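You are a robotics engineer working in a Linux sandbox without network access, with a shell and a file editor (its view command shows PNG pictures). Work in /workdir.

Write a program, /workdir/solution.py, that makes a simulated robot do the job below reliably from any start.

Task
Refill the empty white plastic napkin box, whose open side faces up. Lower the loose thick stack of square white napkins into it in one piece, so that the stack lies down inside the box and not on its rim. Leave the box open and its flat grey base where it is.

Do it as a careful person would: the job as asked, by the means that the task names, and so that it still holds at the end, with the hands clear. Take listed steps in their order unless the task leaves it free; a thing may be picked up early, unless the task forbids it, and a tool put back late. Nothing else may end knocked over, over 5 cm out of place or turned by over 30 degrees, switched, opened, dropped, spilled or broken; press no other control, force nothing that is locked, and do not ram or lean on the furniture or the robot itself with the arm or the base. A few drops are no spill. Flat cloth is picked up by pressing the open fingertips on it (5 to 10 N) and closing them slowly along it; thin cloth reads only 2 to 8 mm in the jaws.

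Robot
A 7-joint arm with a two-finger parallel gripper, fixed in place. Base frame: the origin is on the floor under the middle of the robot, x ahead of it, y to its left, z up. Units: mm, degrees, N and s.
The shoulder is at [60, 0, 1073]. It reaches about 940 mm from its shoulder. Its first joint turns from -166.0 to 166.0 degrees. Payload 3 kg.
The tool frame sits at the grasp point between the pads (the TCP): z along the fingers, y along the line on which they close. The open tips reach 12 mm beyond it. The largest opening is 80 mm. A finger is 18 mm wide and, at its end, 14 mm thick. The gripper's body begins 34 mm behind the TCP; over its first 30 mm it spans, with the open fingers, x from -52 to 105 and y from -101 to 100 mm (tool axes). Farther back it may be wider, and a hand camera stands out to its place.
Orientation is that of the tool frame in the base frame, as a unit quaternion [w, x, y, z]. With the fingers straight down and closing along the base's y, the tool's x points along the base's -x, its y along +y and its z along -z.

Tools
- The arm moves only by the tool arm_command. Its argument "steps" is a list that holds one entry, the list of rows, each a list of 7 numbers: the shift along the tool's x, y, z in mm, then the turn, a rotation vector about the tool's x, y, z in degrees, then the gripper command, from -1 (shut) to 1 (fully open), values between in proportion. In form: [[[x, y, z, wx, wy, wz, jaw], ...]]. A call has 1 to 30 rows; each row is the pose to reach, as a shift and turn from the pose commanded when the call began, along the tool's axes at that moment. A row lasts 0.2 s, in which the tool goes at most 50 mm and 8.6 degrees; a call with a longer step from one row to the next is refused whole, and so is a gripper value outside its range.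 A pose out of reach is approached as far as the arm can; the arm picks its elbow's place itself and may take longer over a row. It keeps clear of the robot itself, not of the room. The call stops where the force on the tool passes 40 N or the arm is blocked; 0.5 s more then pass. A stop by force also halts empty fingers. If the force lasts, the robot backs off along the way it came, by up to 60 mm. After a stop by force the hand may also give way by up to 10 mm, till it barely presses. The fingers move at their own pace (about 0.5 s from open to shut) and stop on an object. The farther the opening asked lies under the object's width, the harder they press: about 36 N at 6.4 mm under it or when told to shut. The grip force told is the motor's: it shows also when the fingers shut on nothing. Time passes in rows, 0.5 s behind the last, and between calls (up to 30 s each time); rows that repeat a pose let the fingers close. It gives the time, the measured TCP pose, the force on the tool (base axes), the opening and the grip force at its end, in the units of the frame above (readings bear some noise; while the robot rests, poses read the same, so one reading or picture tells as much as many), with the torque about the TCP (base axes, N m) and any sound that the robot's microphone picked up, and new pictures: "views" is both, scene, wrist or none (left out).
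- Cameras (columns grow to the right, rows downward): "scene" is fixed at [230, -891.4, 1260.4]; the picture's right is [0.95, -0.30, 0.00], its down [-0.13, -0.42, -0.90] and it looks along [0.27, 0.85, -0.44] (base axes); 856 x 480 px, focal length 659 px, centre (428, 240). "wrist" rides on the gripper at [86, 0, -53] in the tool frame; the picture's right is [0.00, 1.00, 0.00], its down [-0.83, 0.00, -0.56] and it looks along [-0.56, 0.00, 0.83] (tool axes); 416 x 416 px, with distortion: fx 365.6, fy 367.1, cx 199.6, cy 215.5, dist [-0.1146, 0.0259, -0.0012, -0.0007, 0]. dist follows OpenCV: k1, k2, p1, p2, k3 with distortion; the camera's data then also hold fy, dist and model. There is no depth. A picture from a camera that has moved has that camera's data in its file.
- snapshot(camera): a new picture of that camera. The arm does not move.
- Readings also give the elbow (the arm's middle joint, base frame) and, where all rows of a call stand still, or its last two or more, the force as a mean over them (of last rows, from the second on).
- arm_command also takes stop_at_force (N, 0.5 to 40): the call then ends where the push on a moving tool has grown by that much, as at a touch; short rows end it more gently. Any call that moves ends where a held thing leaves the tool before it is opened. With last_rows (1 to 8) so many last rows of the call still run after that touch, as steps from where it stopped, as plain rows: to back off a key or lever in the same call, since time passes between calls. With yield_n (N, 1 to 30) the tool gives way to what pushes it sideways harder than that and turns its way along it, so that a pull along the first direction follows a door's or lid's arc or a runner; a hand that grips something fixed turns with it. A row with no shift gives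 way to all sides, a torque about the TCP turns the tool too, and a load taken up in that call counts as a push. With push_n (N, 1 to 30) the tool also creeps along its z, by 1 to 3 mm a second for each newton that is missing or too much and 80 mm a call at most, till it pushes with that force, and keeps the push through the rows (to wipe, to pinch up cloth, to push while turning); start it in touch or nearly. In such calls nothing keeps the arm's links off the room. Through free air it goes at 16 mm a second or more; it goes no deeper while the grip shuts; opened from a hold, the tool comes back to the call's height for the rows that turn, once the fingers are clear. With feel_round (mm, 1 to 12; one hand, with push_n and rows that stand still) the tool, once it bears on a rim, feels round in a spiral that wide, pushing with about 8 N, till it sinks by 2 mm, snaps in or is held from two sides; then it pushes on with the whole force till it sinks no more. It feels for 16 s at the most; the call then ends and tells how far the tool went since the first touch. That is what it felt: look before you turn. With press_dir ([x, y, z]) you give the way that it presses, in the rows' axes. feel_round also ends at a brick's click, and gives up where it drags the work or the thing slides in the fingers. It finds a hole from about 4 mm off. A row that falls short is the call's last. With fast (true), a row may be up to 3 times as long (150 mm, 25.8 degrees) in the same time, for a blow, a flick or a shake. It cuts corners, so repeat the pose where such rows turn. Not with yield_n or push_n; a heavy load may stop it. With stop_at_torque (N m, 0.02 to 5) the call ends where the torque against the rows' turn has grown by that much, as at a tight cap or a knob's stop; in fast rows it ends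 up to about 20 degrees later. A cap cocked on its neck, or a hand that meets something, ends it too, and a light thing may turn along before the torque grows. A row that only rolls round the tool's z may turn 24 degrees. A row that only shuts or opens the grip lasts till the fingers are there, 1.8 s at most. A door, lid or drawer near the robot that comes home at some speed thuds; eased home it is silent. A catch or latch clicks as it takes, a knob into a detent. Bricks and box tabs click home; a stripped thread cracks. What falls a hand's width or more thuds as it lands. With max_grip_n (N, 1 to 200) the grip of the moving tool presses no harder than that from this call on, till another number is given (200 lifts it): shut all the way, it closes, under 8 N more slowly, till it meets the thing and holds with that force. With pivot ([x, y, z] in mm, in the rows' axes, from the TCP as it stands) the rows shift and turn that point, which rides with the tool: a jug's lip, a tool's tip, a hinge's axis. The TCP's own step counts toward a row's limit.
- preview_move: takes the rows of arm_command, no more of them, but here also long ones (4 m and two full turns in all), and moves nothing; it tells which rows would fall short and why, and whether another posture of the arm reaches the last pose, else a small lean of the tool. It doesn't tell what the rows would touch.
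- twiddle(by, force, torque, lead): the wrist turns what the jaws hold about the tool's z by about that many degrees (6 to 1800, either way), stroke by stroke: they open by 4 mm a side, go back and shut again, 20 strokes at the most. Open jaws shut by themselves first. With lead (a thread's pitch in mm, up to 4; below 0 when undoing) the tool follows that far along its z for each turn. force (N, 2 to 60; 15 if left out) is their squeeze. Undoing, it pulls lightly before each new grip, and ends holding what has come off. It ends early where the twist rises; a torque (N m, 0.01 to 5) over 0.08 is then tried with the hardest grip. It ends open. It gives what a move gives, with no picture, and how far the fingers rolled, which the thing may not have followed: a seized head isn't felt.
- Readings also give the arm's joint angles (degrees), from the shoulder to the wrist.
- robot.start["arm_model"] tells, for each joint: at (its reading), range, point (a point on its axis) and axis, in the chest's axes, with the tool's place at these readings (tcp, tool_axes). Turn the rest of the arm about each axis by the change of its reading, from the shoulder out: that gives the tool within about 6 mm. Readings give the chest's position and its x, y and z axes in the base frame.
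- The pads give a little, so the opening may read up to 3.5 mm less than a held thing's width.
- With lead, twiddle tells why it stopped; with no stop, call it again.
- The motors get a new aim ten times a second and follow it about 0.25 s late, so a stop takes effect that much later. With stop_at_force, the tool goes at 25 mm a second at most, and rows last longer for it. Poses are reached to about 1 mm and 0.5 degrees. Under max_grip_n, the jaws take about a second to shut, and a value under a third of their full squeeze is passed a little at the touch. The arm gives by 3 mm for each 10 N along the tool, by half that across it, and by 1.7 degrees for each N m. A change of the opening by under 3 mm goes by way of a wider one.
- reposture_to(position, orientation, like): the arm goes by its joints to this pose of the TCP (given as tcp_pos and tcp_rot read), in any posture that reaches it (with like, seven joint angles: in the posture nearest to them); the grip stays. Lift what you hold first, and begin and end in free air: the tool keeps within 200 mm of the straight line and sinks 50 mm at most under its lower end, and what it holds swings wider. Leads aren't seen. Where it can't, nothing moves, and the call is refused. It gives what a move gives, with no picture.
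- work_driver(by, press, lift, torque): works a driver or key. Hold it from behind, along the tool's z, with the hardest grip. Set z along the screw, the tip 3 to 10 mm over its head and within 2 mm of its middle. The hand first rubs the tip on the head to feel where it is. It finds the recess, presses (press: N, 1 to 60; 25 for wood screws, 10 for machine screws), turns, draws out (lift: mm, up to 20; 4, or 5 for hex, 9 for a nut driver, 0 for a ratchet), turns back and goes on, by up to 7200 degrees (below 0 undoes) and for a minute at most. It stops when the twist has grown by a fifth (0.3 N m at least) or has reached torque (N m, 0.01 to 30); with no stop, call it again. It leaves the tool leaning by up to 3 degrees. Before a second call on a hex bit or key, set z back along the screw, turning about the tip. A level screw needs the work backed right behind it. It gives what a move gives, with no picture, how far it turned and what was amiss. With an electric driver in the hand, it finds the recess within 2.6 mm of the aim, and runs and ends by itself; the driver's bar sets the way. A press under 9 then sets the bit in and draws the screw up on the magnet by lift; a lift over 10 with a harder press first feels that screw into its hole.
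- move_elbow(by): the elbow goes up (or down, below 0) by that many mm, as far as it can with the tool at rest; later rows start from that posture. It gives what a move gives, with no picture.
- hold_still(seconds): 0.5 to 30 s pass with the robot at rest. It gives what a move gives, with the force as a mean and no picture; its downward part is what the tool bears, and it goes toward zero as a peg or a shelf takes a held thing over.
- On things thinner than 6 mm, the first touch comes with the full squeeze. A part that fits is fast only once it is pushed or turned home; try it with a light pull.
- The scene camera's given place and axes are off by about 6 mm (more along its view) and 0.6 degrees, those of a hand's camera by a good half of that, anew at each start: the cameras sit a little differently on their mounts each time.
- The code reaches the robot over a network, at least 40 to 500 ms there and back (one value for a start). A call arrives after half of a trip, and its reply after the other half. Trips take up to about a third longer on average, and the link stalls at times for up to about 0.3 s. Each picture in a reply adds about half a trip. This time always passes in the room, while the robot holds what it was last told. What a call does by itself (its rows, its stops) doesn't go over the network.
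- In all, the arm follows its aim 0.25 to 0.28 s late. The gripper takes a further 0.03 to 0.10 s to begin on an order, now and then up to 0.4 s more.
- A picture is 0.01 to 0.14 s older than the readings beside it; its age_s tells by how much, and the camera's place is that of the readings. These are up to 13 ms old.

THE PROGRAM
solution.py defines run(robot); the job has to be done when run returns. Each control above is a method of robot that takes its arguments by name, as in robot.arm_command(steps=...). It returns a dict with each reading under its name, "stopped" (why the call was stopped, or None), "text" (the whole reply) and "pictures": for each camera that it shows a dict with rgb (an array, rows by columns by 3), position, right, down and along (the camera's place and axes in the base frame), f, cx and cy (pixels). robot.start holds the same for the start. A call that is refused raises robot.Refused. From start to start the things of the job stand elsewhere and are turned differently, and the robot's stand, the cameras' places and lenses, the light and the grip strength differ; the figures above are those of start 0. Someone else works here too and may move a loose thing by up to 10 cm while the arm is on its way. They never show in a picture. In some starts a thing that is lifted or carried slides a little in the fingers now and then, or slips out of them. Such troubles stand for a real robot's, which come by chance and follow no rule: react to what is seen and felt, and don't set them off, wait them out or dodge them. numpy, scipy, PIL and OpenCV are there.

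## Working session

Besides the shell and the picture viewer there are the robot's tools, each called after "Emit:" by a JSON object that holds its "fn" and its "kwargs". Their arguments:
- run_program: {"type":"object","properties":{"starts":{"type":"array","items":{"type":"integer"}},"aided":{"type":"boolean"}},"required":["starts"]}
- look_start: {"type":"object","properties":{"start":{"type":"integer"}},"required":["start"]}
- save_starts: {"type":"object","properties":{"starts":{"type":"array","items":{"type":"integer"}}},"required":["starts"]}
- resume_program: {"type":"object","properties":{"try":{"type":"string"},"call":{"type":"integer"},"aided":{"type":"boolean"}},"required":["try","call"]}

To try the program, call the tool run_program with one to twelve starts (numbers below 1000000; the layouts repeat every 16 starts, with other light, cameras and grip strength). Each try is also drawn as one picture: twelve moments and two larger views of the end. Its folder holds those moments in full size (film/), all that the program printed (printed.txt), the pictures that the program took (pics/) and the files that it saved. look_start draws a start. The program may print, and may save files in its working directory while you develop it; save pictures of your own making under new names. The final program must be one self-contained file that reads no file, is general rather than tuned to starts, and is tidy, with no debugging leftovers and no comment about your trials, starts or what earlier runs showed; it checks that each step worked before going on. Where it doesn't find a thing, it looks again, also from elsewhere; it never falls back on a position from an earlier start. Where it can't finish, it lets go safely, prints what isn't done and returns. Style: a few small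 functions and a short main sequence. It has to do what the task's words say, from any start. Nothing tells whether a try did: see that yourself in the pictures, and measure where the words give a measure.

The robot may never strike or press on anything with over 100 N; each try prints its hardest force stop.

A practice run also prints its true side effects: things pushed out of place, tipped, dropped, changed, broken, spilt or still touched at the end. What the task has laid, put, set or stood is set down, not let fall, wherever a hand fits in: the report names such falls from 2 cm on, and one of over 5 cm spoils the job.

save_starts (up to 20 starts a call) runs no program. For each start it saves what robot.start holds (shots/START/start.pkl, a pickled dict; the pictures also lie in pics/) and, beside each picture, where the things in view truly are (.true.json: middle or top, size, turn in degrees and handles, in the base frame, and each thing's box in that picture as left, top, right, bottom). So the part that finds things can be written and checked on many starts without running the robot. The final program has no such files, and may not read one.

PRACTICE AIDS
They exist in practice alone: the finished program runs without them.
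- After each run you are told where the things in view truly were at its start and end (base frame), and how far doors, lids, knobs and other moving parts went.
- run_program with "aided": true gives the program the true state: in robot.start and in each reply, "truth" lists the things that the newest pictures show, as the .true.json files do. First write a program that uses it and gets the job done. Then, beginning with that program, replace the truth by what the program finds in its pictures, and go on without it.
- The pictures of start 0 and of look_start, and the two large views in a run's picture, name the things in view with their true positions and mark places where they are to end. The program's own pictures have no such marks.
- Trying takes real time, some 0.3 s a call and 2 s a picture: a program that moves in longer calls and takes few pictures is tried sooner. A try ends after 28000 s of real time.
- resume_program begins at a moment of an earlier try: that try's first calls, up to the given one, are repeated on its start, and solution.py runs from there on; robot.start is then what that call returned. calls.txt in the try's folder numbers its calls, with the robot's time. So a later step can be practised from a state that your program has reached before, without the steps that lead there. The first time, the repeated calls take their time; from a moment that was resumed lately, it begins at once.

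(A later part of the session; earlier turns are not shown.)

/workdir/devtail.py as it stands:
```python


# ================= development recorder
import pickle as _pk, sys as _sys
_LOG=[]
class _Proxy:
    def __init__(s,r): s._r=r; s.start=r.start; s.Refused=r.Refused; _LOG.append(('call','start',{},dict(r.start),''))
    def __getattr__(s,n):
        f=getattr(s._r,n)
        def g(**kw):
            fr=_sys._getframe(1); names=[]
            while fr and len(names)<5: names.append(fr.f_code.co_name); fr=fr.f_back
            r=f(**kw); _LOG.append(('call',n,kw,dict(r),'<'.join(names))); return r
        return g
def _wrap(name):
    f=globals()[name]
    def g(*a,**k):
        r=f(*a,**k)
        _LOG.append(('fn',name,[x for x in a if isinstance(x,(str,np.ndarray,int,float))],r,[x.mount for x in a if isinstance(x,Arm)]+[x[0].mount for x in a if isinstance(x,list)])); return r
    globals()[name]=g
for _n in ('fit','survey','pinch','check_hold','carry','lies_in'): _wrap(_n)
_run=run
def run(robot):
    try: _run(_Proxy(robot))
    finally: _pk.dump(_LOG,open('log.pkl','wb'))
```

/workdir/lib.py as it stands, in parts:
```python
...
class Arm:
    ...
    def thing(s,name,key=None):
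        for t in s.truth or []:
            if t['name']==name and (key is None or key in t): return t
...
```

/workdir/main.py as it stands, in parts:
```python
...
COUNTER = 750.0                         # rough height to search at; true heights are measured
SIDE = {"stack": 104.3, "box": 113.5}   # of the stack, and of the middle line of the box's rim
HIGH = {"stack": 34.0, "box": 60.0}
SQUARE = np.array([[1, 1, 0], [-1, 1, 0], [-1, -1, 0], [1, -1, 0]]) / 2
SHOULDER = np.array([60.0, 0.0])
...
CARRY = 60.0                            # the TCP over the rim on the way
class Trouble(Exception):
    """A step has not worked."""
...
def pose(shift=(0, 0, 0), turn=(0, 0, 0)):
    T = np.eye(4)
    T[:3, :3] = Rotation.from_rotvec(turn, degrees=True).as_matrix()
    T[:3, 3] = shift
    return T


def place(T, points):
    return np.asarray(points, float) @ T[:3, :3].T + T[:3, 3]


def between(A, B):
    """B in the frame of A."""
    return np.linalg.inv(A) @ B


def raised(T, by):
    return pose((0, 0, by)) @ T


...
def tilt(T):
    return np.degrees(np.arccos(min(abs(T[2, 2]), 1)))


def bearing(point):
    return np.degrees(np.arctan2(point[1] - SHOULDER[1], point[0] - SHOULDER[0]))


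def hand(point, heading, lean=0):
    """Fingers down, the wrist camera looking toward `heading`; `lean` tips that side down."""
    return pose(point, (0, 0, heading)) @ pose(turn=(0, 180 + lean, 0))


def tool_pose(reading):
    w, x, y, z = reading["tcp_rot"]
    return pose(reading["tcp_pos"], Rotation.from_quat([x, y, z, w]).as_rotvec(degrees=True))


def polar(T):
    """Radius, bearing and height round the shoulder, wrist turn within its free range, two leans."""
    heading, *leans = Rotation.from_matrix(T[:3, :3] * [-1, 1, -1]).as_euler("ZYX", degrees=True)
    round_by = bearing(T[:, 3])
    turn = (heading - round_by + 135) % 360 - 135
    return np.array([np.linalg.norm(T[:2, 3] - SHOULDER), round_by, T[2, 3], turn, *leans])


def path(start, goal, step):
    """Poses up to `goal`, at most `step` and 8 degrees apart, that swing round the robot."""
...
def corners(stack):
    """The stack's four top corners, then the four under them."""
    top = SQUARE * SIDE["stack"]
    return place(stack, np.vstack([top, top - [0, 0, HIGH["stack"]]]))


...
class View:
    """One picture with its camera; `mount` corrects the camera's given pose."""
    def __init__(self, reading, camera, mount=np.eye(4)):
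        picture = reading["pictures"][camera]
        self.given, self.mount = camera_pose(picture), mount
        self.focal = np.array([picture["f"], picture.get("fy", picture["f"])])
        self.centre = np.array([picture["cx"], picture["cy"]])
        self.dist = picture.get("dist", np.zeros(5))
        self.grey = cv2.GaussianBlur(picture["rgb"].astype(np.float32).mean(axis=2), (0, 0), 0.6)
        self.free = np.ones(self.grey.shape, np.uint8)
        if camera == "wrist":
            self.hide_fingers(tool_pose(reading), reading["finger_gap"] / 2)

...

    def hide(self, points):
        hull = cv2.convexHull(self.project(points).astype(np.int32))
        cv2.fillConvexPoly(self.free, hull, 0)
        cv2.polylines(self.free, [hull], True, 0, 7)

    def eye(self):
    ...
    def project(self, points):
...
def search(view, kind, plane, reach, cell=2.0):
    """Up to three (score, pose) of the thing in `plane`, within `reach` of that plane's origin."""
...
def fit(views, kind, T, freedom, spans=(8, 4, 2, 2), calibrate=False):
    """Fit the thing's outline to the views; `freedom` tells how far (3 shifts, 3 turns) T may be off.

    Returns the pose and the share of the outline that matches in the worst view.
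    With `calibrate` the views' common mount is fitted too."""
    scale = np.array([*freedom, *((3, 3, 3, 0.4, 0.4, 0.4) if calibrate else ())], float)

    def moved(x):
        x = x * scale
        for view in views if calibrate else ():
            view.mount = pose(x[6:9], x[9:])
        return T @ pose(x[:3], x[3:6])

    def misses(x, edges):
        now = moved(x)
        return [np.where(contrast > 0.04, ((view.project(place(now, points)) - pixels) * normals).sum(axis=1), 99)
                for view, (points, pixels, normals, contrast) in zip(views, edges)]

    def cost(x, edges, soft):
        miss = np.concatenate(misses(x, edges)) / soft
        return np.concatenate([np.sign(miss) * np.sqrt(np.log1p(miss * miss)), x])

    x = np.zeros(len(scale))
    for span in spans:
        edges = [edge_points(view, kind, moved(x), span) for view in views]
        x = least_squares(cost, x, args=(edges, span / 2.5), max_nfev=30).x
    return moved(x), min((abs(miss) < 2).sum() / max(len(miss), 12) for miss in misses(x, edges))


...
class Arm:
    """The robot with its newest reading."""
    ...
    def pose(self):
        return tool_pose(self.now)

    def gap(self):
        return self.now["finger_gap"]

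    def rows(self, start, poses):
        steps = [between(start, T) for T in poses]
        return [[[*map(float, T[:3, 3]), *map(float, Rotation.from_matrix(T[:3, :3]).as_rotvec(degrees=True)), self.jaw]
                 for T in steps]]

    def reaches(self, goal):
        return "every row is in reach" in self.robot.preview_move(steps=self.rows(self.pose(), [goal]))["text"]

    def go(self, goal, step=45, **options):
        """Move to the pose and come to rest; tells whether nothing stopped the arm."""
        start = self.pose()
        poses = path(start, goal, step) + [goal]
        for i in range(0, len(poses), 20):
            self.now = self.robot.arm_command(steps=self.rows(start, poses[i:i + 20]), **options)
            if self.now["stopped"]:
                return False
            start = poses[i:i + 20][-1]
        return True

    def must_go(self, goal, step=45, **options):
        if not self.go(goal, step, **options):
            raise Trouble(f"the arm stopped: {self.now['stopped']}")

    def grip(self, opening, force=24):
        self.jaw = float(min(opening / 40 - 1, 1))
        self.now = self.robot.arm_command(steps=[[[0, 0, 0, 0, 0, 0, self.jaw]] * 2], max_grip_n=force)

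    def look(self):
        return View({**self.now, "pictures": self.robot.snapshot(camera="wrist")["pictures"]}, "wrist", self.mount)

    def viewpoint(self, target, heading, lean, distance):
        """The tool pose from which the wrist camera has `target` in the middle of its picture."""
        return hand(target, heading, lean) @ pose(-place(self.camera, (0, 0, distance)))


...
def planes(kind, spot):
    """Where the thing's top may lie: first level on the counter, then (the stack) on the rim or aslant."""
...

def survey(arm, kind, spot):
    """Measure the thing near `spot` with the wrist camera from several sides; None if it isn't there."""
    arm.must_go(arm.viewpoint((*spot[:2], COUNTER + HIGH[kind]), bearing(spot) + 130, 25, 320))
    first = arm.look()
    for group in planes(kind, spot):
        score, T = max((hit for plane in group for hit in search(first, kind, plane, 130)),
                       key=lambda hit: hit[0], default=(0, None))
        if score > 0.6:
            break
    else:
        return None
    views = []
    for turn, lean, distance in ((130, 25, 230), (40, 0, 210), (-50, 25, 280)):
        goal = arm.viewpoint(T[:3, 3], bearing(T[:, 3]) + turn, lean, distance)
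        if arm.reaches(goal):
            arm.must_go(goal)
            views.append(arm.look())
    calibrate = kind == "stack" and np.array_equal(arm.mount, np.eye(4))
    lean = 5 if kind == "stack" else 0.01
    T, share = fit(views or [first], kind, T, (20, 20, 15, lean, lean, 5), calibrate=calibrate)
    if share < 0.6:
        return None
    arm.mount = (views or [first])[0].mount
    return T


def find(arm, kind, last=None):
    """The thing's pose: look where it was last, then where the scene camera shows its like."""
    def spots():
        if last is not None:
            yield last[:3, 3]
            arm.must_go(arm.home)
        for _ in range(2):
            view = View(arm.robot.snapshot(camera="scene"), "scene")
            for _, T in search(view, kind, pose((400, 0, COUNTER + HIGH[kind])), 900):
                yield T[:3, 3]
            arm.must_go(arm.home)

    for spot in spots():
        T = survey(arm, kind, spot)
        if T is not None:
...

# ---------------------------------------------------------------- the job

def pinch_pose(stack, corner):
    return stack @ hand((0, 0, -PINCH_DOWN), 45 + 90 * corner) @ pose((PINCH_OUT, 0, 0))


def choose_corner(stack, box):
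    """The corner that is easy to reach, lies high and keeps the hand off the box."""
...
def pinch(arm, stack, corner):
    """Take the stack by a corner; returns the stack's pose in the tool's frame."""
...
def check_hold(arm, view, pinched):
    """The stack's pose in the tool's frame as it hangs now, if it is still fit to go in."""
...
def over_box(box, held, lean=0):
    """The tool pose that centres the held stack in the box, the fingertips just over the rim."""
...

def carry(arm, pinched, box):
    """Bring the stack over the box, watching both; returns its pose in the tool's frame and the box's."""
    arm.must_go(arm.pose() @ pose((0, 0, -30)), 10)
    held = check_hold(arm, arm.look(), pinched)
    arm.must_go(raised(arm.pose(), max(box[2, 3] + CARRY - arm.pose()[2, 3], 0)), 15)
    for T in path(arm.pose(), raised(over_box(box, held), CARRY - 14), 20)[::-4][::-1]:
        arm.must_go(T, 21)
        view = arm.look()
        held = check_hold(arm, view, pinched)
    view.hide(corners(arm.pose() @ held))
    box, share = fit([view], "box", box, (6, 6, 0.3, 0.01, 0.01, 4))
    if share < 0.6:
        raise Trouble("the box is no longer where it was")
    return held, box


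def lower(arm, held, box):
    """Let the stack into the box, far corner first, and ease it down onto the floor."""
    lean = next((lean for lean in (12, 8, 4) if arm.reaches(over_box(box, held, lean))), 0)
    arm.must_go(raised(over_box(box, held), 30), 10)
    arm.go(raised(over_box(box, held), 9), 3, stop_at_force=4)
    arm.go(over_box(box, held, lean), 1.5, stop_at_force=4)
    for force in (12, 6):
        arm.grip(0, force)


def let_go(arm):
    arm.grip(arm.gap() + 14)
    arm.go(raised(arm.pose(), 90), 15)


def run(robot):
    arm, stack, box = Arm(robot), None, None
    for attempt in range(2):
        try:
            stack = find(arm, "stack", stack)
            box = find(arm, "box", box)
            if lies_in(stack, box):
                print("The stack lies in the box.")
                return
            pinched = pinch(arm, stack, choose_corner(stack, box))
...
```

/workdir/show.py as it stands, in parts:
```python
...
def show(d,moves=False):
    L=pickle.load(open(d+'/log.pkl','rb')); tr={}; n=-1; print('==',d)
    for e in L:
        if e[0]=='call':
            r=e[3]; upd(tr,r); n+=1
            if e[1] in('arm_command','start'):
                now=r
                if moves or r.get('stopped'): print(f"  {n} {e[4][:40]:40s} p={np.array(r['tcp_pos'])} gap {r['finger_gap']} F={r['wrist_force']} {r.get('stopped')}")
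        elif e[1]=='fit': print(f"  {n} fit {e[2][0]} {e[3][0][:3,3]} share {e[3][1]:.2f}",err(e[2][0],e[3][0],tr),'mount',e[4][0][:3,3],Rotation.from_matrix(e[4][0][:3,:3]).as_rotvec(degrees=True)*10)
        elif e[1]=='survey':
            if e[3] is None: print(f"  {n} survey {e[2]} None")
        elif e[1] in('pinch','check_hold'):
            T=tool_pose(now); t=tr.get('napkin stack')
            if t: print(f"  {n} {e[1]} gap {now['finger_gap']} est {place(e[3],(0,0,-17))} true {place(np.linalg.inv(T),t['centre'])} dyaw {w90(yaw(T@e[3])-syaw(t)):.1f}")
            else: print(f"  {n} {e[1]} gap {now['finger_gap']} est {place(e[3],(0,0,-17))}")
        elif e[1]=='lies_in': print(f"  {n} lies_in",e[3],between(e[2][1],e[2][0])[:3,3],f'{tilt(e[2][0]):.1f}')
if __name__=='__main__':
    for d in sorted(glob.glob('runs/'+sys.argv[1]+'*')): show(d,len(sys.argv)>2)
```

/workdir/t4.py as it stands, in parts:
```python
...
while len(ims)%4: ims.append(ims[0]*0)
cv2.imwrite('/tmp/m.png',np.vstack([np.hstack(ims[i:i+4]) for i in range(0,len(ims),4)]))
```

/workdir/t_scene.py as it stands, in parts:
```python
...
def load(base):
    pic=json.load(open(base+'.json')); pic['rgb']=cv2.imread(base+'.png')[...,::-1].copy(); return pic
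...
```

```bash
cd /workdir && cat > pics.py <<'E'
import pickle,sys,glob,cv2,numpy as np
# pics.py out cols scale run:call,call ...
def grab(run,calls,cam='wrist'):
    d=glob.glob('runs/'+run)[0]; C=[e for e in pickle.load(open(d+'/log.pkl','rb')) if e[0]=='call']; out=[]
    for n in calls:
        p=C[n][3].get('pictures') or {}
        if cam in p:
            im=p[cam]['rgb'][...,::-1].copy(); cv2.putText(im,f'{run} {n}',(3,14),0,.5,(0,255,255),1); out.append(im)
    return out
def sheet(ims,cols,scale=1,out='/tmp/m.png'):
    ims=[cv2.resize(i,None,fx=scale,fy=scale,interpolation=cv2.INTER_AREA if scale<1 else cv2.INTER_CUBIC) for i in ims]
    while len(ims)%cols: ims.append(ims[0]*0)
    cv2.imwrite(out,np.vstack([np.hstack(ims[i:i+cols]) for i in range(0,len(ims),cols)]))
if __name__=='__main__':
    ims=[]
    for a in sys.argv[3:]:
        r,c=a.split(':'); lo,hi=map(int,c.split('-')); ims+=grab(r,range(lo,hi+1))
    sheet(ims,int(sys.argv[1]),float(sys.argv[2]))
E
python3 pics.py 4 0.9 011_start0:52-63 011_start9:50-60 011_start4:48-57 011_start0:44-44 011_start9:43-43
```

```text
(no output)
```

View /tmp/m.png

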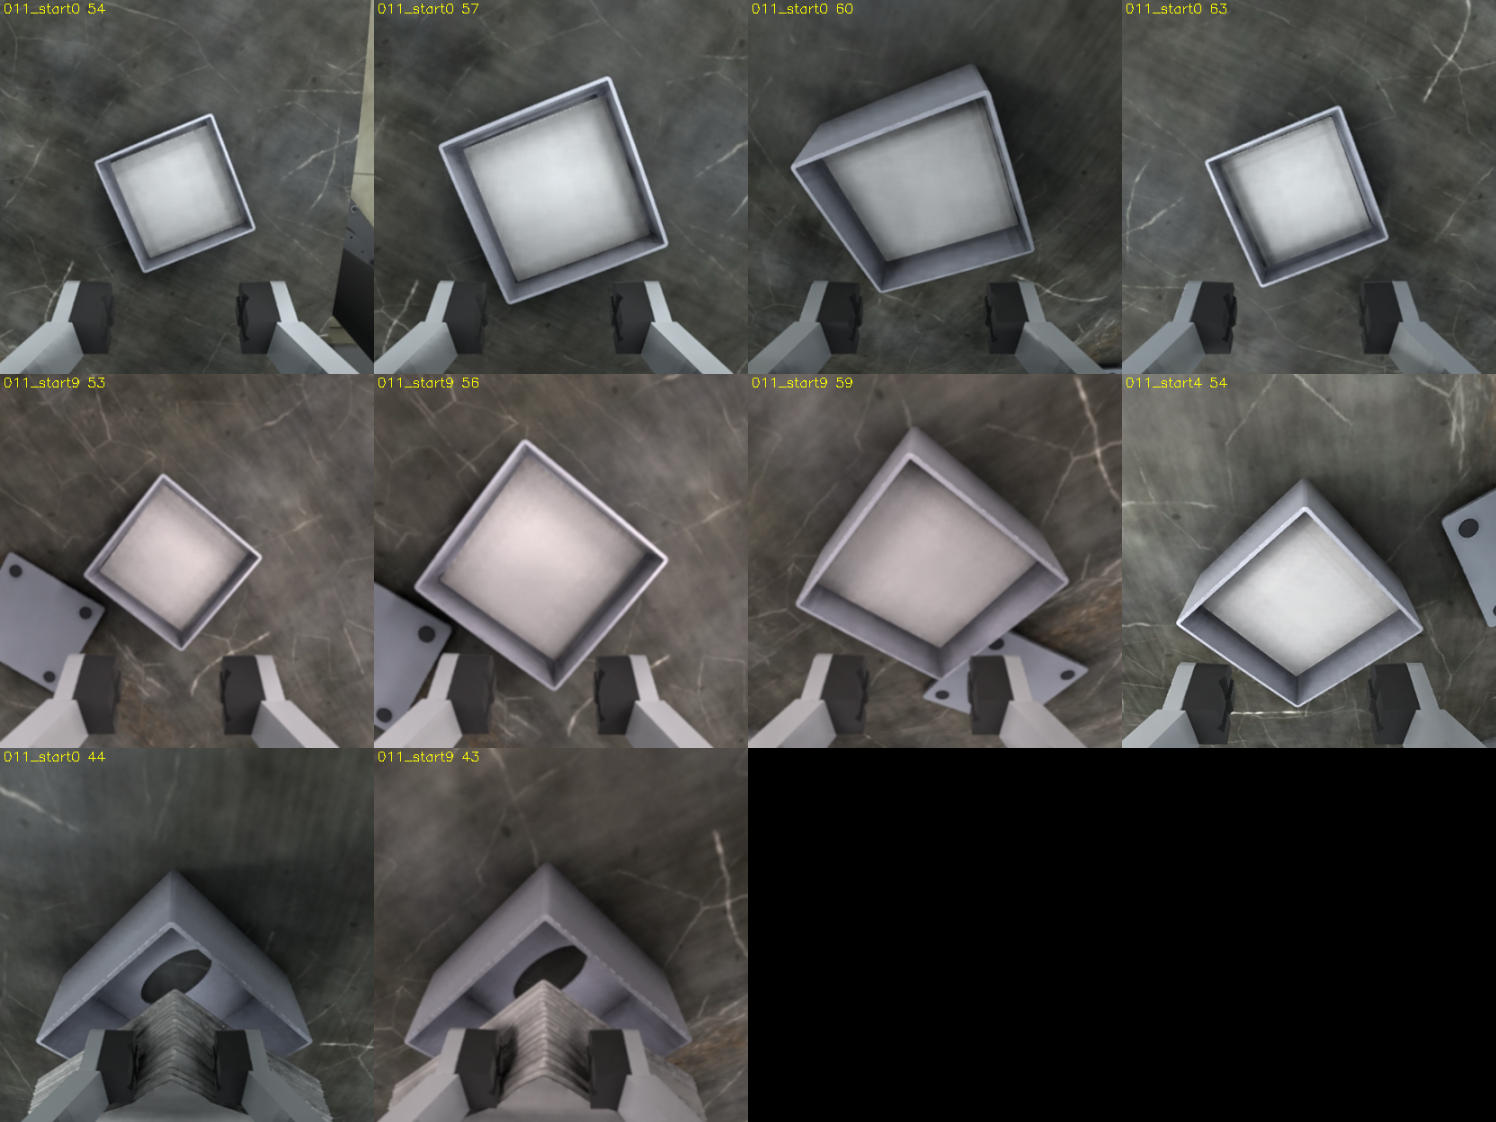

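```bash
cd /workdir && python3 - <<'E'
import pickle,numpy as np
from main import *
np.set_printoptions(precision=1,suppress=True,linewidth=170)
C=[e for e in pickle.load(open('runs/011_start4/log.pkl','rb')) if e[0]=='call']
for n,e in enumerate(C):
    if 13<=n<=22 or 42<=n<=57:
        r=e[3]
        print(n,e[1],e[4][:30],(polar(tool_pose(r)),r['finger_gap'],r['wrist_force']) if e[1]=='arm_command' else r['text'][:330] if e[1]=='preview_move' else '')
print(C[14][3].keys(), C[15][3].keys())
E
```

```text
13 snapshot spots<find<run<run<<module> 
14 arm_command go<must_go<survey<g<find (array([ 820.5,  -66.2, 1035.4,  113.7,   24.8,    0.1]), 79.9, [0.1, 0.1, 0.5])
15 arm_command go<must_go<survey<g<find (array([ 845.7,  -66.6, 1041.7,  129.7,   25.1,   -0.5]), 79.9, [-0.3, -0.2, -0.1])
16 snapshot look<survey<g<find<run 
17 preview_move reaches<survey<g<find<run every row is in reach
18 arm_command go<must_go<survey<g<find (array([836.1, -65.9, 952.7, 129.2,  24.9,   0. ]), 79.9, [-0.1, 0.5, 0.1])
19 snapshot look<survey<g<find<run 
20 preview_move reaches<survey<g<find<run would fall short: row 1 (row 1: the arm is stretched; short by 31.0 mm and 67.0 degrees; no clear posture reaches the last pose from here; it does with the tool turned by [-14.0, -27.0, 0.0] degrees about the base axes)
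21 preview_move reaches<survey<g<find<run would fall short: row 1 (row 1: joint 7 at its end (1 is at the shoulder); short by 28.0 mm and 87.0 degrees; no clear posture reaches the last pose from here)
22 arm_command grip<pinch<g<run<run (array([836.1, -65.9, 952.5, 129.2,  24.9,   0. ]), 54.6, [0.3, 0.1, 0.1])
42 snapshot look<carry<g<run<run 
43 preview_move reaches<<genexpr><lower<run<ru would fall short: row 1 (row 1: the arm is stretched; short by 26.0 mm and 7.0 degrees; no clear posture reaches the last pose from here; it does with the tool turned by [-16.0, -25.0, -5.0] degrees about the base axes)
44 preview_move reaches<<genexpr><lower<run<ru would fall short: row 1 (row 1: the arm is stretched; short by 18.0 mm and 3.0 degrees; no clear posture reaches the last pose from here; it does with the tool turned by [-17.0, -25.0, -3.0] degrees about the base axes)
45 preview_move reaches<<genexpr><lower<run<ru every row is in reach
46 arm_command go<must_go<lower<run<run (array([788.5, -65.9, 854.6, -13.2,   0.2,   0. ]), 26.0, [0.0, 0.4, -0.6])
47 arm_command go<lower<run<run<<module> (array([787.7, -66. , 833.7, -13.2,   0.2,   0. ]), 26.0, [0.1, -0.1, -1.0])
48 arm_command go<lower<run<run<<module> (array([789.4, -66. , 824.1, -13.1,   3.7,   0.2]), 25.3, [-0.4, -0.2, -0.6])
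49 arm_command grip<lower<run<run<<module> (array([789.5, -65.9, 824.2, -13.1,   3.7,   0.2]), 26.7, [-0.6, 0.9, -0.9])
50 arm_command grip<lower<run<run<<module> (array([789.5, -65.9, 824.3, -13.1,   3.7,   0.2]), 28.1, [-0.3, 0.0, -0.5])
51 arm_command grip<let_go<run<run<<module> (array([789.5, -65.9, 824.2, -13.1,   3.7,   0.2]), 41.7, [-0.2, -0.1, -0.5])
52 arm_command go<let_go<run<run<<module> (array([789.6, -66. , 914. , -13.1,   3.7,   0.2]), 41.7, [-0.6, 0.4, 0.5])
53 arm_command go<must_go<survey<g<find (array([789.8, -66. , 915.9, -11.1,   4.1,  -0. ]), 41.7, [-0.8, 0.5, -0.5])
54 snapshot look<survey<g<find<run 
55 preview_move reaches<survey<g<find<run would fall short: row 1 (row 1: the arm is stretched; short by 46.0 mm and 139.0 degrees; another posture of the arm reaches the last pose)
56 preview_move reaches<survey<g<find<run would fall short: row 1 (row 1: the arm is stretched; short by 40.0 mm and 42.0 degrees; no clear posture reaches the last pose from here; it does with the tool turned by [-13.0, -27.0, 0.0] degrees about the base axes)
57 preview_move reaches<survey<g<find<run would fall short: row 1 (row 1: the arm is stretched; short by 90.0 mm and 44.0 degrees; no clear posture reaches the last pose from here)
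dict_keys(['stopped', 'text', 't', 'tcp_pos', 'tcp_rot', 'wrist_force', 'wrist_torque', 'finger_gap', 'finger_force', 'joint angles', 'elbow', "joints allow a turn about the tool's z of", 'chest position', 'chest axes', 'truth', 'pictures']) dict_keys(['stopped', 'text', 't', 'tcp_pos', 'tcp_rot', 'wrist_force', 'wrist_torque', 'finger_gap', 'finger_force', 'joint angles', 'elbow', "joints allow a turn about the tool's z of", 'chest position', 'chest axes', 'truth', 'pictures'])
```

```bash
cd /workdir && python3 - <<'E'
s=open('main.py').read()
def rep(a,b,n=1):
    global s
    assert s.count(a)>=1,a
    s=s.replace(a,b) if n==0 else s.replace(a,b,n)
rep('''    scale = np.array([*freedom, *((3, 3, 3, 0.4, 0.4, 0.4) if calibrate else ())], float)
''','''    scale = np.array([*freedom, *((4, 4, 4, 0.5, 0.5, 0.5) if calibrate else ())], float)
    mount = views[0].mount
''')
rep("view.mount = pose(x[6:9], x[9:])","view.mount = mount @ pose(x[6:9], x[9:])")
rep('''    def hide(self, points):
        hull = cv2.convexHull(self.project(points).astype(np.int32))
        cv2.fillConvexPoly(self.free, hull, 0)
        cv2.polylines(self.free, [hull], True, 0, 7)
''','''    def hide(self, points, outside=False):
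        """Disregard what lies within the hull of these points, or else what lies outside it."""
        hull = cv2.convexHull(self.project(points).round().astype(np.int32))
        inside = cv2.fillConvexPoly(np.zeros_like(self.free), hull, 1)
        self.free &= inside if outside else 1 - cv2.dilate(inside, np.ones((7, 7)))
''')
i=s.index('    def go(self'); j=s.index('    def grip(self')
s=s[:i]+'''    def go(self, goal, step=45, **options):
        """Move to the pose and come to rest; tells whether the arm got there."""
        start = self.pose()
        poses = path(start, goal, step) + [goal]
        for part in (poses[i:i + 20] for i in range(0, len(poses), 20)):
            self.now = self.robot.arm_command(steps=self.rows(start, part), **options)
            start = part[-1]
            if self.now["stopped"] or np.linalg.norm(between(start, self.pose())[:3, 3]) > 6:
                return False
        return True

    def must_go(self, goal, step=45, **options):
        if not self.go(goal, step, **options):
            raise Trouble(f"the arm did not get there: {self.now['stopped'] or 'out of reach'}")

    def travel(self, goal):
        """Go a long way; the wrist turns with the arm drawn in, where it has reach to spare."""
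        for T in (self.pose(), goal) if abs(polar(goal) - polar(self.pose()))[3] > 20 else ():
            if polar(T)[0] > 700:
                self.go(pose((*(T[:2, 3] - SHOULDER) * (700 / polar(T)[0] - 1), 0)) @ T)
        return self.go(goal)

'''+s[j:]
i=s.index('def survey('); j=s.index('# ---------------------------------------------------------------- the job')
s=s[:i]+'''def survey(arm, kind, spot):
    """Measure the thing near `spot` with the wrist camera from several sides: (pose, views) or None."""
    arm.travel(arm.viewpoint((*spot[:2], COUNTER + HIGH[kind]), bearing(spot) + 130, 25, 320))
    views = [arm.look()]
    for group in planes(kind, spot):
        score, T = max((hit for plane in group for hit in search(views[0], kind, plane, 130)),
                       key=lambda hit: hit[0], default=(0, None))
        if score > 0.6:
            break
    else:
        return None
    for turn, lean, distance in ((130, 25, 220), (20, -10, 230), (-50, 25, 260)):
        goal = arm.viewpoint(T[:3, 3], bearing(T[:, 3]) + turn, lean, distance)
        if arm.reaches(goal) and arm.travel(goal):
            views.append(arm.look())
    lean = 5 if kind == "stack" else 0.01
    T, share = fit(views, kind, T, (20, 20, 15, lean, lean, 5), calibrate=True)
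    if share < 0.6:
        return None
    arm.mount = views[0].mount
    return T, views


def find(arm, kind, *likely):
    """Survey the `likely` places, then those where the scene camera shows the like of the thing."""
    def spots():
        yield from (T[:3, 3] for T in likely if T is not None)
        for _ in range(2):
            arm.travel(arm.home)
            view = View(arm.robot.snapshot(camera="scene"), "scene")
            yield from (T[:3, 3] for _, T in search(view, kind, pose((400, 0, COUNTER + HIGH[kind])), 900))

    return next(filter(None, (survey(arm, kind, spot) for spot in spots())), (None, []))


def filled(box, views):
    """Whether the top of the stack shows through the box's opening, level and as low as it can lie."""
    for view in views:
        view.hide(place(box, SQUARE * (SIDE["box"] - 5)), outside=True)
    lying = raised(box, HIGH["stack"] + 2 - HIGH["box"])
    stack, share = fit(views, "stack", lying, (3, 3, 6, 4, 4, 3), spans=(6, 3, 2, 2))
    return share > 0.6 and tilt(stack) < 6 and abs(stack[2, 3] - lying[2, 3]) < 6


'''+s[j:]
i=s.index('def carry(')
s=s[:i]+'''def carry(arm, pinched, box):
    """Bring the stack over the box, watching it on the way; returns its pose in the tool's frame."""
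    arm.must_go(arm.pose() @ pose((0, 0, -30)), 10)
    held = check_hold(arm, arm.look(), pinched)
    arm.must_go(raised(arm.pose(), max(box[2, 3] + CARRY - arm.pose()[2, 3], 0)), 15)
    goal = raised(over_box(box, held, min(best_lean(arm, held, box), 0)), CARRY - 14)
    for T in path(arm.pose(), goal, 20)[::-4][::-1]:
        arm.must_go(T, 21)
        held = check_hold(arm, arm.look(), pinched)
    return held


def best_lean(arm, held, box):
    for lean in range(12, -21, -4):
        if arm.reaches(over_box(box, held, lean)):
            return lean
    raise Trouble("the box is out of reach")


def spot_box(arm, held, box):
    """The box's pose as seen past the held stack, and whether it is still where it was."""
    view = arm.look()
    view.hide(corners(arm.pose() @ held))
    seen, share = fit([view], "box", box, (4, 4, 0.3, 0.01, 0.01, 3), spans=(6, 3, 2, 2))
    if share > 0.7:
        return seen, True
    arm.must_go(raised(arm.pose(), 150), 20)
    view = arm.look()
    view.hide(corners(arm.pose() @ held))
    for score, T in search(view, "box", pose(box[:3, 3]), 130):
        seen, share = fit([view], "box", T, (9, 9, 0.3, 0.01, 0.01, 4))
        if score > 0.4 and share > 0.7:
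            return seen, False
    raise Trouble("the box is no longer where it was")


def lower(arm, held, box):
    """Let the stack into the box, far corner first, and ease it down onto the floor."""
    lean = best_lean(arm, held, box)
    upright = over_box(box, held, min(lean, 0))
    arm.must_go(raised(upright, 30), 10)
    arm.go(raised(upright, 9), 3, stop_at_force=4)
    arm.go(over_box(box, held, lean), 1.5, stop_at_force=4)
    for force in (12, 6):
        arm.grip(0, force)


def put_back(arm, taken):
    """Lay the stack down where it was taken; coming in aslant lays it flat even if it hangs."""
    arm.go(raised(arm.pose(), 60), 20)
    arm.go(raised(taken @ pose((-65, 0, 0)), 130), 20)
    arm.go(raised(taken, 2), 5, stop_at_force=10)


def let_go(arm):
    arm.grip(arm.gap() + 14)
    arm.go(raised(arm.pose(), 110), 15)


def transfer(arm, stack, box):
    """One go at moving the stack into the box; ends with an empty hand. Returns the box's pose."""
    corner = choose_corner(stack, box)
    lifted = False
    try:
        pinched = pinch(arm, stack, corner)
        lifted = True
        for _ in range(3):
            held = carry(arm, pinched, box)
            box, unmoved = spot_box(arm, held, box)
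            if unmoved:
                lower(arm, held, box)
                return box
        raise Trouble("the box does not stay in its place")
    except (Trouble, arm.robot.Refused) as trouble:
        print(f"Starting over: {trouble}.")
        if lifted and arm.gap() > 5:
            put_back(arm, pinch_pose(stack, corner))
        return box
    finally:
        let_go(arm)


def run(robot):
    arm, stack, box = Arm(robot), None, None
    for left in range(4, -1, -1):
        seen, views = find(arm, "box", box)
        if seen is not None and filled(seen, views):
            print("The stack lies in the box.")
            return
        box = box if seen is None else seen
        stack, _ = find(arm, "stack", stack, None if stack is None else box)
        if box is None or stack is None or not left:
            break
        box = transfer(arm, stack, box)
    print("Not done: the stack does not lie in the box.")
'''
open('main.py','w').write(s)
d=open('devtail.py').read().replace("'lies_in'","'filled'"); open('devtail.py','w').write(d)
d=open('show.py').read().replace("""elif e[1]=='lies_in': print(f"  {n} lies_in",e[3],between(e[2][1],e[2][0])[:3,3],f'{tilt(e[2][0]):.1f}')""","""elif e[1]=='filled': print(f"  {n} filled",e[3])"""); open('show.py','w').write(d)
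d=open('devtail.py').read().replace("        r=f(*a,**k)\n","        r=f(*a,**k); rr=r[0] if name=='survey' and r else r\n").replace("int,float))],r,","int,float))],rr,"); open('devtail.py','w').write(d)
E
cat main.py devtail.py > solution.py; python3 -c "import solution"
```

```text
(no output)
```

Emit:
{"fn": "run_program", "kwargs": {"starts": [4,9,2,5,13,15,17,19,22,23,24,27], "aided": true}}

```text
start 4: the program ran to its end; ended at 172 s after 137 calls; force stops 0; side effects: none; picture: runs/012_start4/film.png
truly, at the start (base frame, mm): napkin stack middle [332.0, -474.0, 767.0]
truly, at the end (base frame, mm): napkin stack middle [392.0, -777.0, 769.0]; napkin box top [393.0, -779.0, 753.0], turned 146.0 degrees; napkin box middle [393.0, -779.0, 780.0], turned 146.0 degrees; napkin box base middle [561.0, -702.0, 757.0], turned -133.0 degrees
Starting over: the arm did not get there: out of reach.
Starting over: the arm did not get there: out of reach.
The stack lies in the box.

start 9: the program ran to its end; ended at 95 s after 72 calls; force stops 0; side effects: none; picture: runs/012_start9/film.png
truly, at the start (base frame, mm): napkin stack middle [438.0, 438.0, 767.0]
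truly, at the end (base frame, mm): napkin stack middle [705.0, 500.0, 769.0]; napkin box top [706.0, 501.0, 753.0], turned -142.0 degrees; napkin box middle [706.0, 501.0, 780.0], turned -142.0 degrees; napkin box base middle [666.0, 666.0, 757.0], turned -43.0 degrees
The stack lies in the box.

start 2: the program ran to its end; ended at 109 s after 71 calls; force stops 0; side effects: none; picture: runs/012_start2/film.png
truly, at the start (base frame, mm): napkin stack middle [438.0, 368.0, 767.0]
truly, at the end (base frame, mm): napkin stack middle [729.0, 360.0, 769.0]; napkin box top [730.0, 360.0, 753.0], turned -143.0 degrees; napkin box middle [730.0, 360.0, 780.0], turned -143.0 degrees; napkin box base middle [666.0, 596.0, 757.0], turned -43.0 degrees
The stack lies in the box.

start 5: the program ran to its end; ended at 550 s after 296 calls; force stops 0; side effects: none; picture: runs/012_start5/film.png
truly, at the start (base frame, mm): napkin stack middle [403.0, 332.0, 767.0]; napkin wrapper middle [283.0, 619.0, 769.0]
truly, at the end (base frame, mm): napkin stack middle [814.0, 145.0, 796.0]; standing paper napkin middle [1018.0, -29.0, 840.0]; full napkin box middle [1018.0, -28.0, 785.0], turned -37.0 degrees; boxed napkin stack middle [1018.0, -28.0, 772.0]; full napkin box base middle [1018.0, -28.0, 757.0], turned -37.0 degrees; napkin box middle [805.0, 151.0, 780.0], turned 155.0 degrees; salt shaker middle [1146.0, 156.0, 794.0], turned -45.0 degrees; pepper shaker middle [1202.0, 113.0, 794.0], turned -45.0 degrees
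Starting over: the stack is no longer where it was.
Starting over: the stack is no longer where it was.
Starting over: the stack is no longer where it was.
Not done: the stack does not lie in the box.

start 13: the program ran to its end; ended at 106 s after 82 calls; force stops 0; side effects: none; picture: runs/012_start13/film.png
truly, at the start (base frame, mm): napkin stack middle [438.0, 438.0, 767.0]; napkin box top [717.0, 359.0, 753.0], turned -59.0 degrees
truly, at the end (base frame, mm): napkin stack middle [721.0, 359.0, 769.0]; napkin box top [722.0, 358.0, 753.0], turned -59.0 degrees; napkin box middle [722.0, 358.0, 780.0], turned -59.0 degrees; napkin box base middle [666.0, 666.0, 757.0], turned -43.0 degrees
The stack lies in the box.

start 15: the program ran to its end; ended at 88 s after 66 calls; force stops 0; side effects: none; picture: runs/012_start15/film.png
truly, at the start (base frame, mm): napkin stack middle [520.0, -100.0, 767.0]; napkin box top [356.0, -251.0, 753.0], turned -84.0 degrees; napkin box middle [356.0, -251.0, 780.0], turned -84.0 degrees
truly, at the end (base frame, mm): napkin stack middle [355.0, -251.0, 769.0]; napkin box top [357.0, -252.0, 753.0], turned -84.0 degrees; napkin box middle [357.0, -252.0, 780.0], turned -84.0 degrees
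The stack lies in the box.

start 17: the program ran to its end; ended at 102 s after 68 calls; force stops 0; side effects: none; picture: runs/012_start17/film.png
truly, at the start (base frame, mm): napkin stack middle [438.0, 368.0, 767.0]; napkin box top [580.0, 167.0, 753.0], turned -98.0 degrees; napkin box middle [580.0, 167.0, 780.0], turned -98.0 degrees
truly, at the end (base frame, mm): napkin stack middle [579.0, 166.0, 769.0]; napkin box top [580.0, 167.0, 753.0], turned -98.0 degrees; napkin box middle [580.0, 167.0, 780.0], turned -98.0 degrees
The stack lies in the box.

start 19: the program ran to its end; ended at 94 s after 70 calls; force stops 0; side effects: none; picture: runs/012_start19/film.png
truly, at the start (base frame, mm): napkin stack middle [368.0, 368.0, 767.0]; napkin box top [582.0, 263.0, 753.0], turned 55.0 degrees; napkin box middle [582.0, 263.0, 780.0], turned 55.0 degrees
truly, at the end (base frame, mm): napkin stack middle [578.0, 263.0, 769.0]; napkin box top [581.0, 263.0, 753.0], turned 54.0 degrees; napkin box middle [581.0, 263.0, 780.0], turned 54.0 degrees; napkin box base middle [596.0, 596.0, 757.0], turned -43.0 degrees
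The stack lies in the box.

start 22: the program ran to its end; ended at 90 s after 67 calls; force stops 0; side effects: none; picture: runs/012_start22/film.png
truly, at the start (base frame, mm): napkin stack middle [438.0, 368.0, 767.0]
truly, at the end (base frame, mm): napkin stack middle [642.0, 288.0, 769.0]; napkin box top [643.0, 288.0, 753.0], turned 138.0 degrees; napkin box middle [643.0, 288.0, 780.0], turned 138.0 degrees; napkin box base middle [666.0, 596.0, 757.0], turned -43.0 degrees
The stack lies in the box.

start 23: the program ran to its end; ended at 80 s after 66 calls; force stops 0; side effects: none; picture: runs/012_start23/film.png
truly, at the start (base frame, mm): napkin stack middle [403.0, 332.0, 767.0]; napkin box top [564.0, 232.0, 753.0], turned -32.0 degrees; napkin box middle [564.0, 232.0, 780.0], turned -32.0 degrees
truly, at the end (base frame, mm): napkin stack middle [561.0, 231.0, 769.0]; napkin box top [564.0, 232.0, 753.0], turned -32.0 degrees; napkin box middle [564.0, 232.0, 780.0], turned -32.0 degrees; napkin box base middle [631.0, 561.0, 757.0], turned -43.0 degrees
The stack lies in the box.

start 24: the program ran to its end; ended at 106 s after 67 calls; force stops 0; side effects: none; picture: runs/012_start24/film.png
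truly, at the start (base frame, mm): napkin stack middle [438.0, 368.0, 767.0]; napkin box top [561.0, 218.0, 753.0], turned 34.0 degrees; napkin box middle [561.0, 218.0, 780.0], turned 34.0 degrees
truly, at the end (base frame, mm): napkin stack middle [559.0, 218.0, 769.0]; napkin box top [561.0, 218.0, 753.0], turned 34.0 degrees; napkin box middle [561.0, 218.0, 780.0], turned 34.0 degrees
The stack lies in the box.

start 27: the program ran to its end; ended at 106 s after 71 calls; force stops 0; side effects: none; picture: runs/012_start27/film.png
truly, at the start (base frame, mm): napkin stack middle [438.0, 368.0, 767.0]
truly, at the end (base frame, mm): napkin stack middle [682.0, 345.0, 769.0]; napkin box top [682.0, 346.0, 753.0], turned 29.0 degrees; napkin box middle [682.0, 346.0, 780.0], turned 29.0 degrees; napkin box base middle [666.0, 596.0, 757.0], turned -43.0 degrees
The stack lies in the box.
```

```bash
cd /workdir && python3 show.py 012_start5 | cut -c1-150 | head -50; python3 show.py 012_start4 | cut -c1-130 | grep -v check_hold
```

```text
== runs/012_start5
  13 fit box [802.1 145.9 811.4] share 0.74 err [-0.9 -0.1  1.4] dyaw 0.1 tilt 0.0 mount [ 0.2 -0.7 -0.2] [-1.4  1.3  1.7]
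  13 fit stack [800.3 145.1 753.1] share 0.52 err [ 398.4 -184.7  -30.7] dyaw 15.6 tilt 8.5 mount [ 0.2 -0.7 -0.2] [-1.4  1.3  1.7]
  13 filled False
  27 fit stack [403.9 331.4 784.7] share 1.00 err [ 0.9 -0.8  0.7] dyaw -0.1 tilt 0.6 mount [-0.7 -0.8  1.7] [-0.   2.2  1.3]
  30 fit stack [404.  332.6 783.8] share 1.00 err [ 1.   0.4 -0.2] dyaw -0.1 tilt 0.6 mount [-0.7 -0.8  1.7] [-0.   2.2  1.3]
  32 fit stack [403.6 332.3 783.8] share 1.00 err [ 0.6  0.1 -0.2] dyaw -0.1 tilt 0.6 mount [-0.7 -0.8  1.7] [-0.   2.2  1.3]
  35 pinch gap 26.2 est [-62.3  -0.   11. ] true [-63.7   1.5   9.2] dyaw -2.0
  37 check_hold gap 26.2 est [-61.5  -0.   14.8] true [-63.2   1.5  11.1] dyaw -2.0
  41 check_hold gap 26.2 est [-61.5  -0.   14.8] true [-63.3   1.8  11.5] dyaw -2.2
  43 check_hold gap 26.3 est [-61.5  -0.   14.8] true [-62.9   1.2  13.8] dyaw -1.3
  45 check_hold gap 26.0 est [-61.5  -0.   14.8] true [-63.2   0.7  15.8] dyaw -0.9
  47 check_hold gap 25.5 est [-61.5  -0.   14.8] true [-62.8  -0.4  16.7] dyaw 0.1
  49 check_hold gap 25.4 est [-61.5  -0.   14.8] true [-62.3  -0.1  16.3] dyaw 0.2
  51 check_hold gap 23.4 est [-61.5  -0.   14.8] true [-64.7  -4.3  15.1] dyaw 4.7
  52 fit box [802.3 145.3 811.1] share 1.00 err [-0.7 -0.7  1.1] dyaw 0.2 tilt 0.0 mount [-0.7 -0.8  1.7] [-0.   2.2  1.3]
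  64 survey ['box', array([802.3, 145.3, 811.1])] None
  70 survey ['box', array([798., 168., 810.])] None
  72 survey ['box', array([438., 494., 810.])] None
  74 survey ['box', array([378., 506., 810.])] None
  80 survey ['box', array([798., 168., 810.])] None
  82 survey ['box', array([438., 494., 810.])] None
  84 survey ['box', array([378., 506., 810.])] None
  86 survey ['stack', array([403.9, 331.4, 784.7])] None
  97 fit stack [815.8 134.5 784.1] share 0.38 err [  2.5 -10.6 -28.9] dyaw -0.0 tilt 2.5 mount [-6.2 -1.6 -0.4] [5.2 9.3 0.7]
  97 survey ['stack', array([802.3, 145.3, 811.1])] None
  113 fit stack [632.4 556.3 790.1] share 0.62 err [-181.7  411.   -22.9] dyaw -19.5 tilt 0.9 mount [2.2 0.2 2.7] [-7.   3.6  0.5]
  116 fit stack [628.5 555.4 790.1] share 0.45 err [-185.7  410.2  -22.9] dyaw -19.3 tilt 0.9 mount [2.2 0.2 2.7] [-7.   3.6  0.5]
  122 survey ['box', array([802.3, 145.3, 811.1])] None
  128 survey ['box', array([798., 168., 810.])] None
  130 survey ['box', array([438., 494., 810.])] None
  132 survey ['box', array([378., 506., 810.])] None
  138 survey ['box', array([798., 168., 810.])] None
  140 survey ['box', array([438., 494., 810.])] None
  142 survey ['box', array([378., 506., 810.])] None
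  153 fit stack [632.  556.4 789.2] share 0.64 err [-182.3  410.8  -23.8] dyaw -18.6 tilt 2.3 mount [-3.   2.1  3.2] [-0.5 17.  -5. ]
  156 fit stack [628.4 555.4 789.4] share 0.46 err [-186.   409.8  -23.6] dyaw -18.3 tilt 2.3 mount [-3.   2.1  3.2] [-0.5 17.  -5. ]
  162 survey ['box', array([802.3, 145.3, 811.1])] None
  168 survey ['box', array([798., 168., 810.])] None
  170 survey ['box', array([438., 494., 810.])] None
  172 survey ['box', array([378., 506., 810.])] None
  178 survey ['box', array([798., 168., 810.])] None
  180 survey ['box', array([440., 492., 810.])] None
  182 survey ['box', array([380., 502., 810.])] None
  193 fit stack [631.6 558.4 791.8] share 0.57 err [-185.4  410.1  -20.6] dyaw -19.2 tilt 14.9 mount [1.5 0.2 4.8] [-13.    4.8  -4.6]
  193 survey ['stack', array([632. , 556.4, 789.2])] None
  205 fit stack [807.3 139.2 782.8] share 0.19 err [ -4.8  -6.5 -30.1] dyaw 0.8 tilt 6.7 mount [-0.6  7.2  6.4] [ 7.7  3.8 -6.3]
  205 survey ['stack', array([802.3, 145.3, 811.1])] None
  220 fit stack [632.3 555.7 790.3] share 0.64 err [-182.   410.4  -22.7] dyaw -18.9 tilt 1.4 mount [ 0.3 -1.   2. ] [-9.1  8.2 -3.4]
  223 fit stack [628.3 554.8 790.4] share 0.46 err [-186.   409.5  -22.6] dyaw -18.7 tilt 1.4 mount [ 0.3 -1.   2. ] [-9.1  8.2 -3.4]
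== runs/012_start4
  14 fit box [ 393.3 -779.9  811.3] share 0.99 err [0.3 1.1 1.3] dyaw -0.1 tilt 0.0 mount [0.3 2.1 1.3] [ 0.6  1.7 -0. ]
  14 fit stack [ 392.4 -779.5  753.3] share 0.88 err [  61.8 -305.6  -30.6] dyaw 3.8 tilt 4.9 mount [0.3 2.1 1.3] [ 0.6  1.7 -0. ]
  14 filled False
  28 fit stack [ 332.2 -474.1  784.5] share 0.97 err [ 0.1 -0.   0.5] dyaw -0.1 tilt 0.4 mount [0.3 2.3 2.7] [1.8 0.9 1. ]
  31 fit stack [ 332.4 -474.3  784.2] share 1.00 err [ 0.3 -0.2  0.2] dyaw -0.2 tilt 0.4 mount [0.3 2.3 2.7] [1.8 0.9 1. ]
  33 fit stack [ 332.2 -474.9  784.2] share 1.00 err [ 0.1 -0.8  0.2] dyaw -0.3 tilt 0.4 mount [0.3 2.3 2.7] [1.8 0.9 1. ]
  36 pinch gap 26.1 est [-62.3  -0.   11. ] true [-62.4   0.7  11. ] dyaw -0.4
  51 fit box [ 393.  -780.   811.1] share 1.00 err [0.  1.  1.1] dyaw -0.1 tilt 0.0 mount [0.3 2.3 2.7] [1.8 0.9 1. ]
  74 fit box [ 392.9 -779.2  810. ] share 1.00 err [-0.1 -0.2 -0. ] dyaw 0.2 tilt 0.0 mount [0.2 1.9 2.5] [ 1.4  1.2 -0.5]
  74 fit stack [ 391.4 -777.8  781.1] share 0.82 err [ 1.  -1.8 -4.8] dyaw 0.0 tilt 6.3 mount [0.2 1.9 2.5] [ 1.4  1.2 -0.5]
  74 filled False
  77 survey ['stack', array([ 332.2, -474.1,  784.5])] None
  88 fit stack [ 389.8 -775.8  783.1] share 0.69 err [-0.3  0.  -2.8] dyaw 0.0 tilt 7.6 mount [0.9 4.2 3.8] [4.3 3.5 0.8]
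  106 fit box [ 392.7 -779.2  809.8] share 1.00 err [-0.3 -0.2 -0.2] dyaw 0.3 tilt 0.0 mount [-0.   2.2  2.4] [ 2.4  1.9 -0.5]
  106 fit stack [ 391.1 -777.9  780.9] share 0.82 err [ 0.7 -1.9 -5. ] dyaw 0.1 tilt 6.3 mount [-0.   2.2  2.4] [ 2.4  1.9 -0.5]
  106 filled False
  119 fit stack [ 389.8 -775.1  783.4] share 0.68 err [-0.1  0.4 -2.4] dyaw -0.1 tilt 8.8 mount [1.2 2.6 2.9] [-0.2  3.4  0.4]
  137 fit box [ 392.9 -779.3  809.8] share 1.00 err [-0.1 -0.3 -0.2] dyaw 0.2 tilt 0.0 mount [0.4 2.1 2.5] [ 2.   0.8 -0. ]
  137 fit stack [ 391.5 -778.   781.2] share 0.80 err [ 0.9 -2.  -4.7] dyaw 0.1 tilt 5.9 mount [0.4 2.1 2.5] [ 2.   0.8 -0. ]
  137 filled True
```

View /workdir/runs/012_start5/film.png

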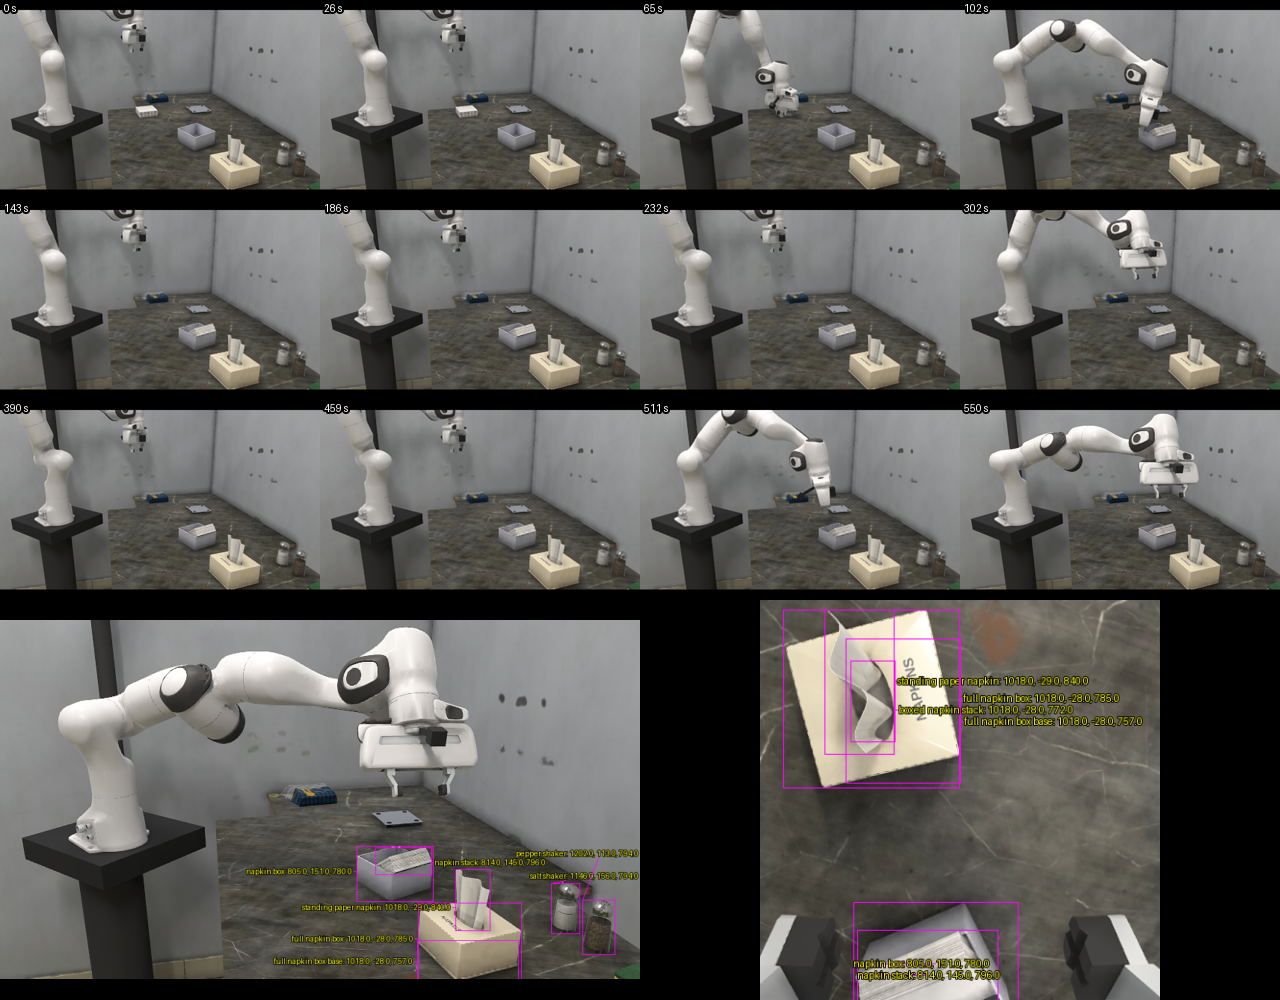

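```bash
cd /workdir && python3 pics.py 4 0.9 012_start5:47-52 012_start5:62-64 012_start5:87-97 012_start4:66-74
```

```text
(no output)
```

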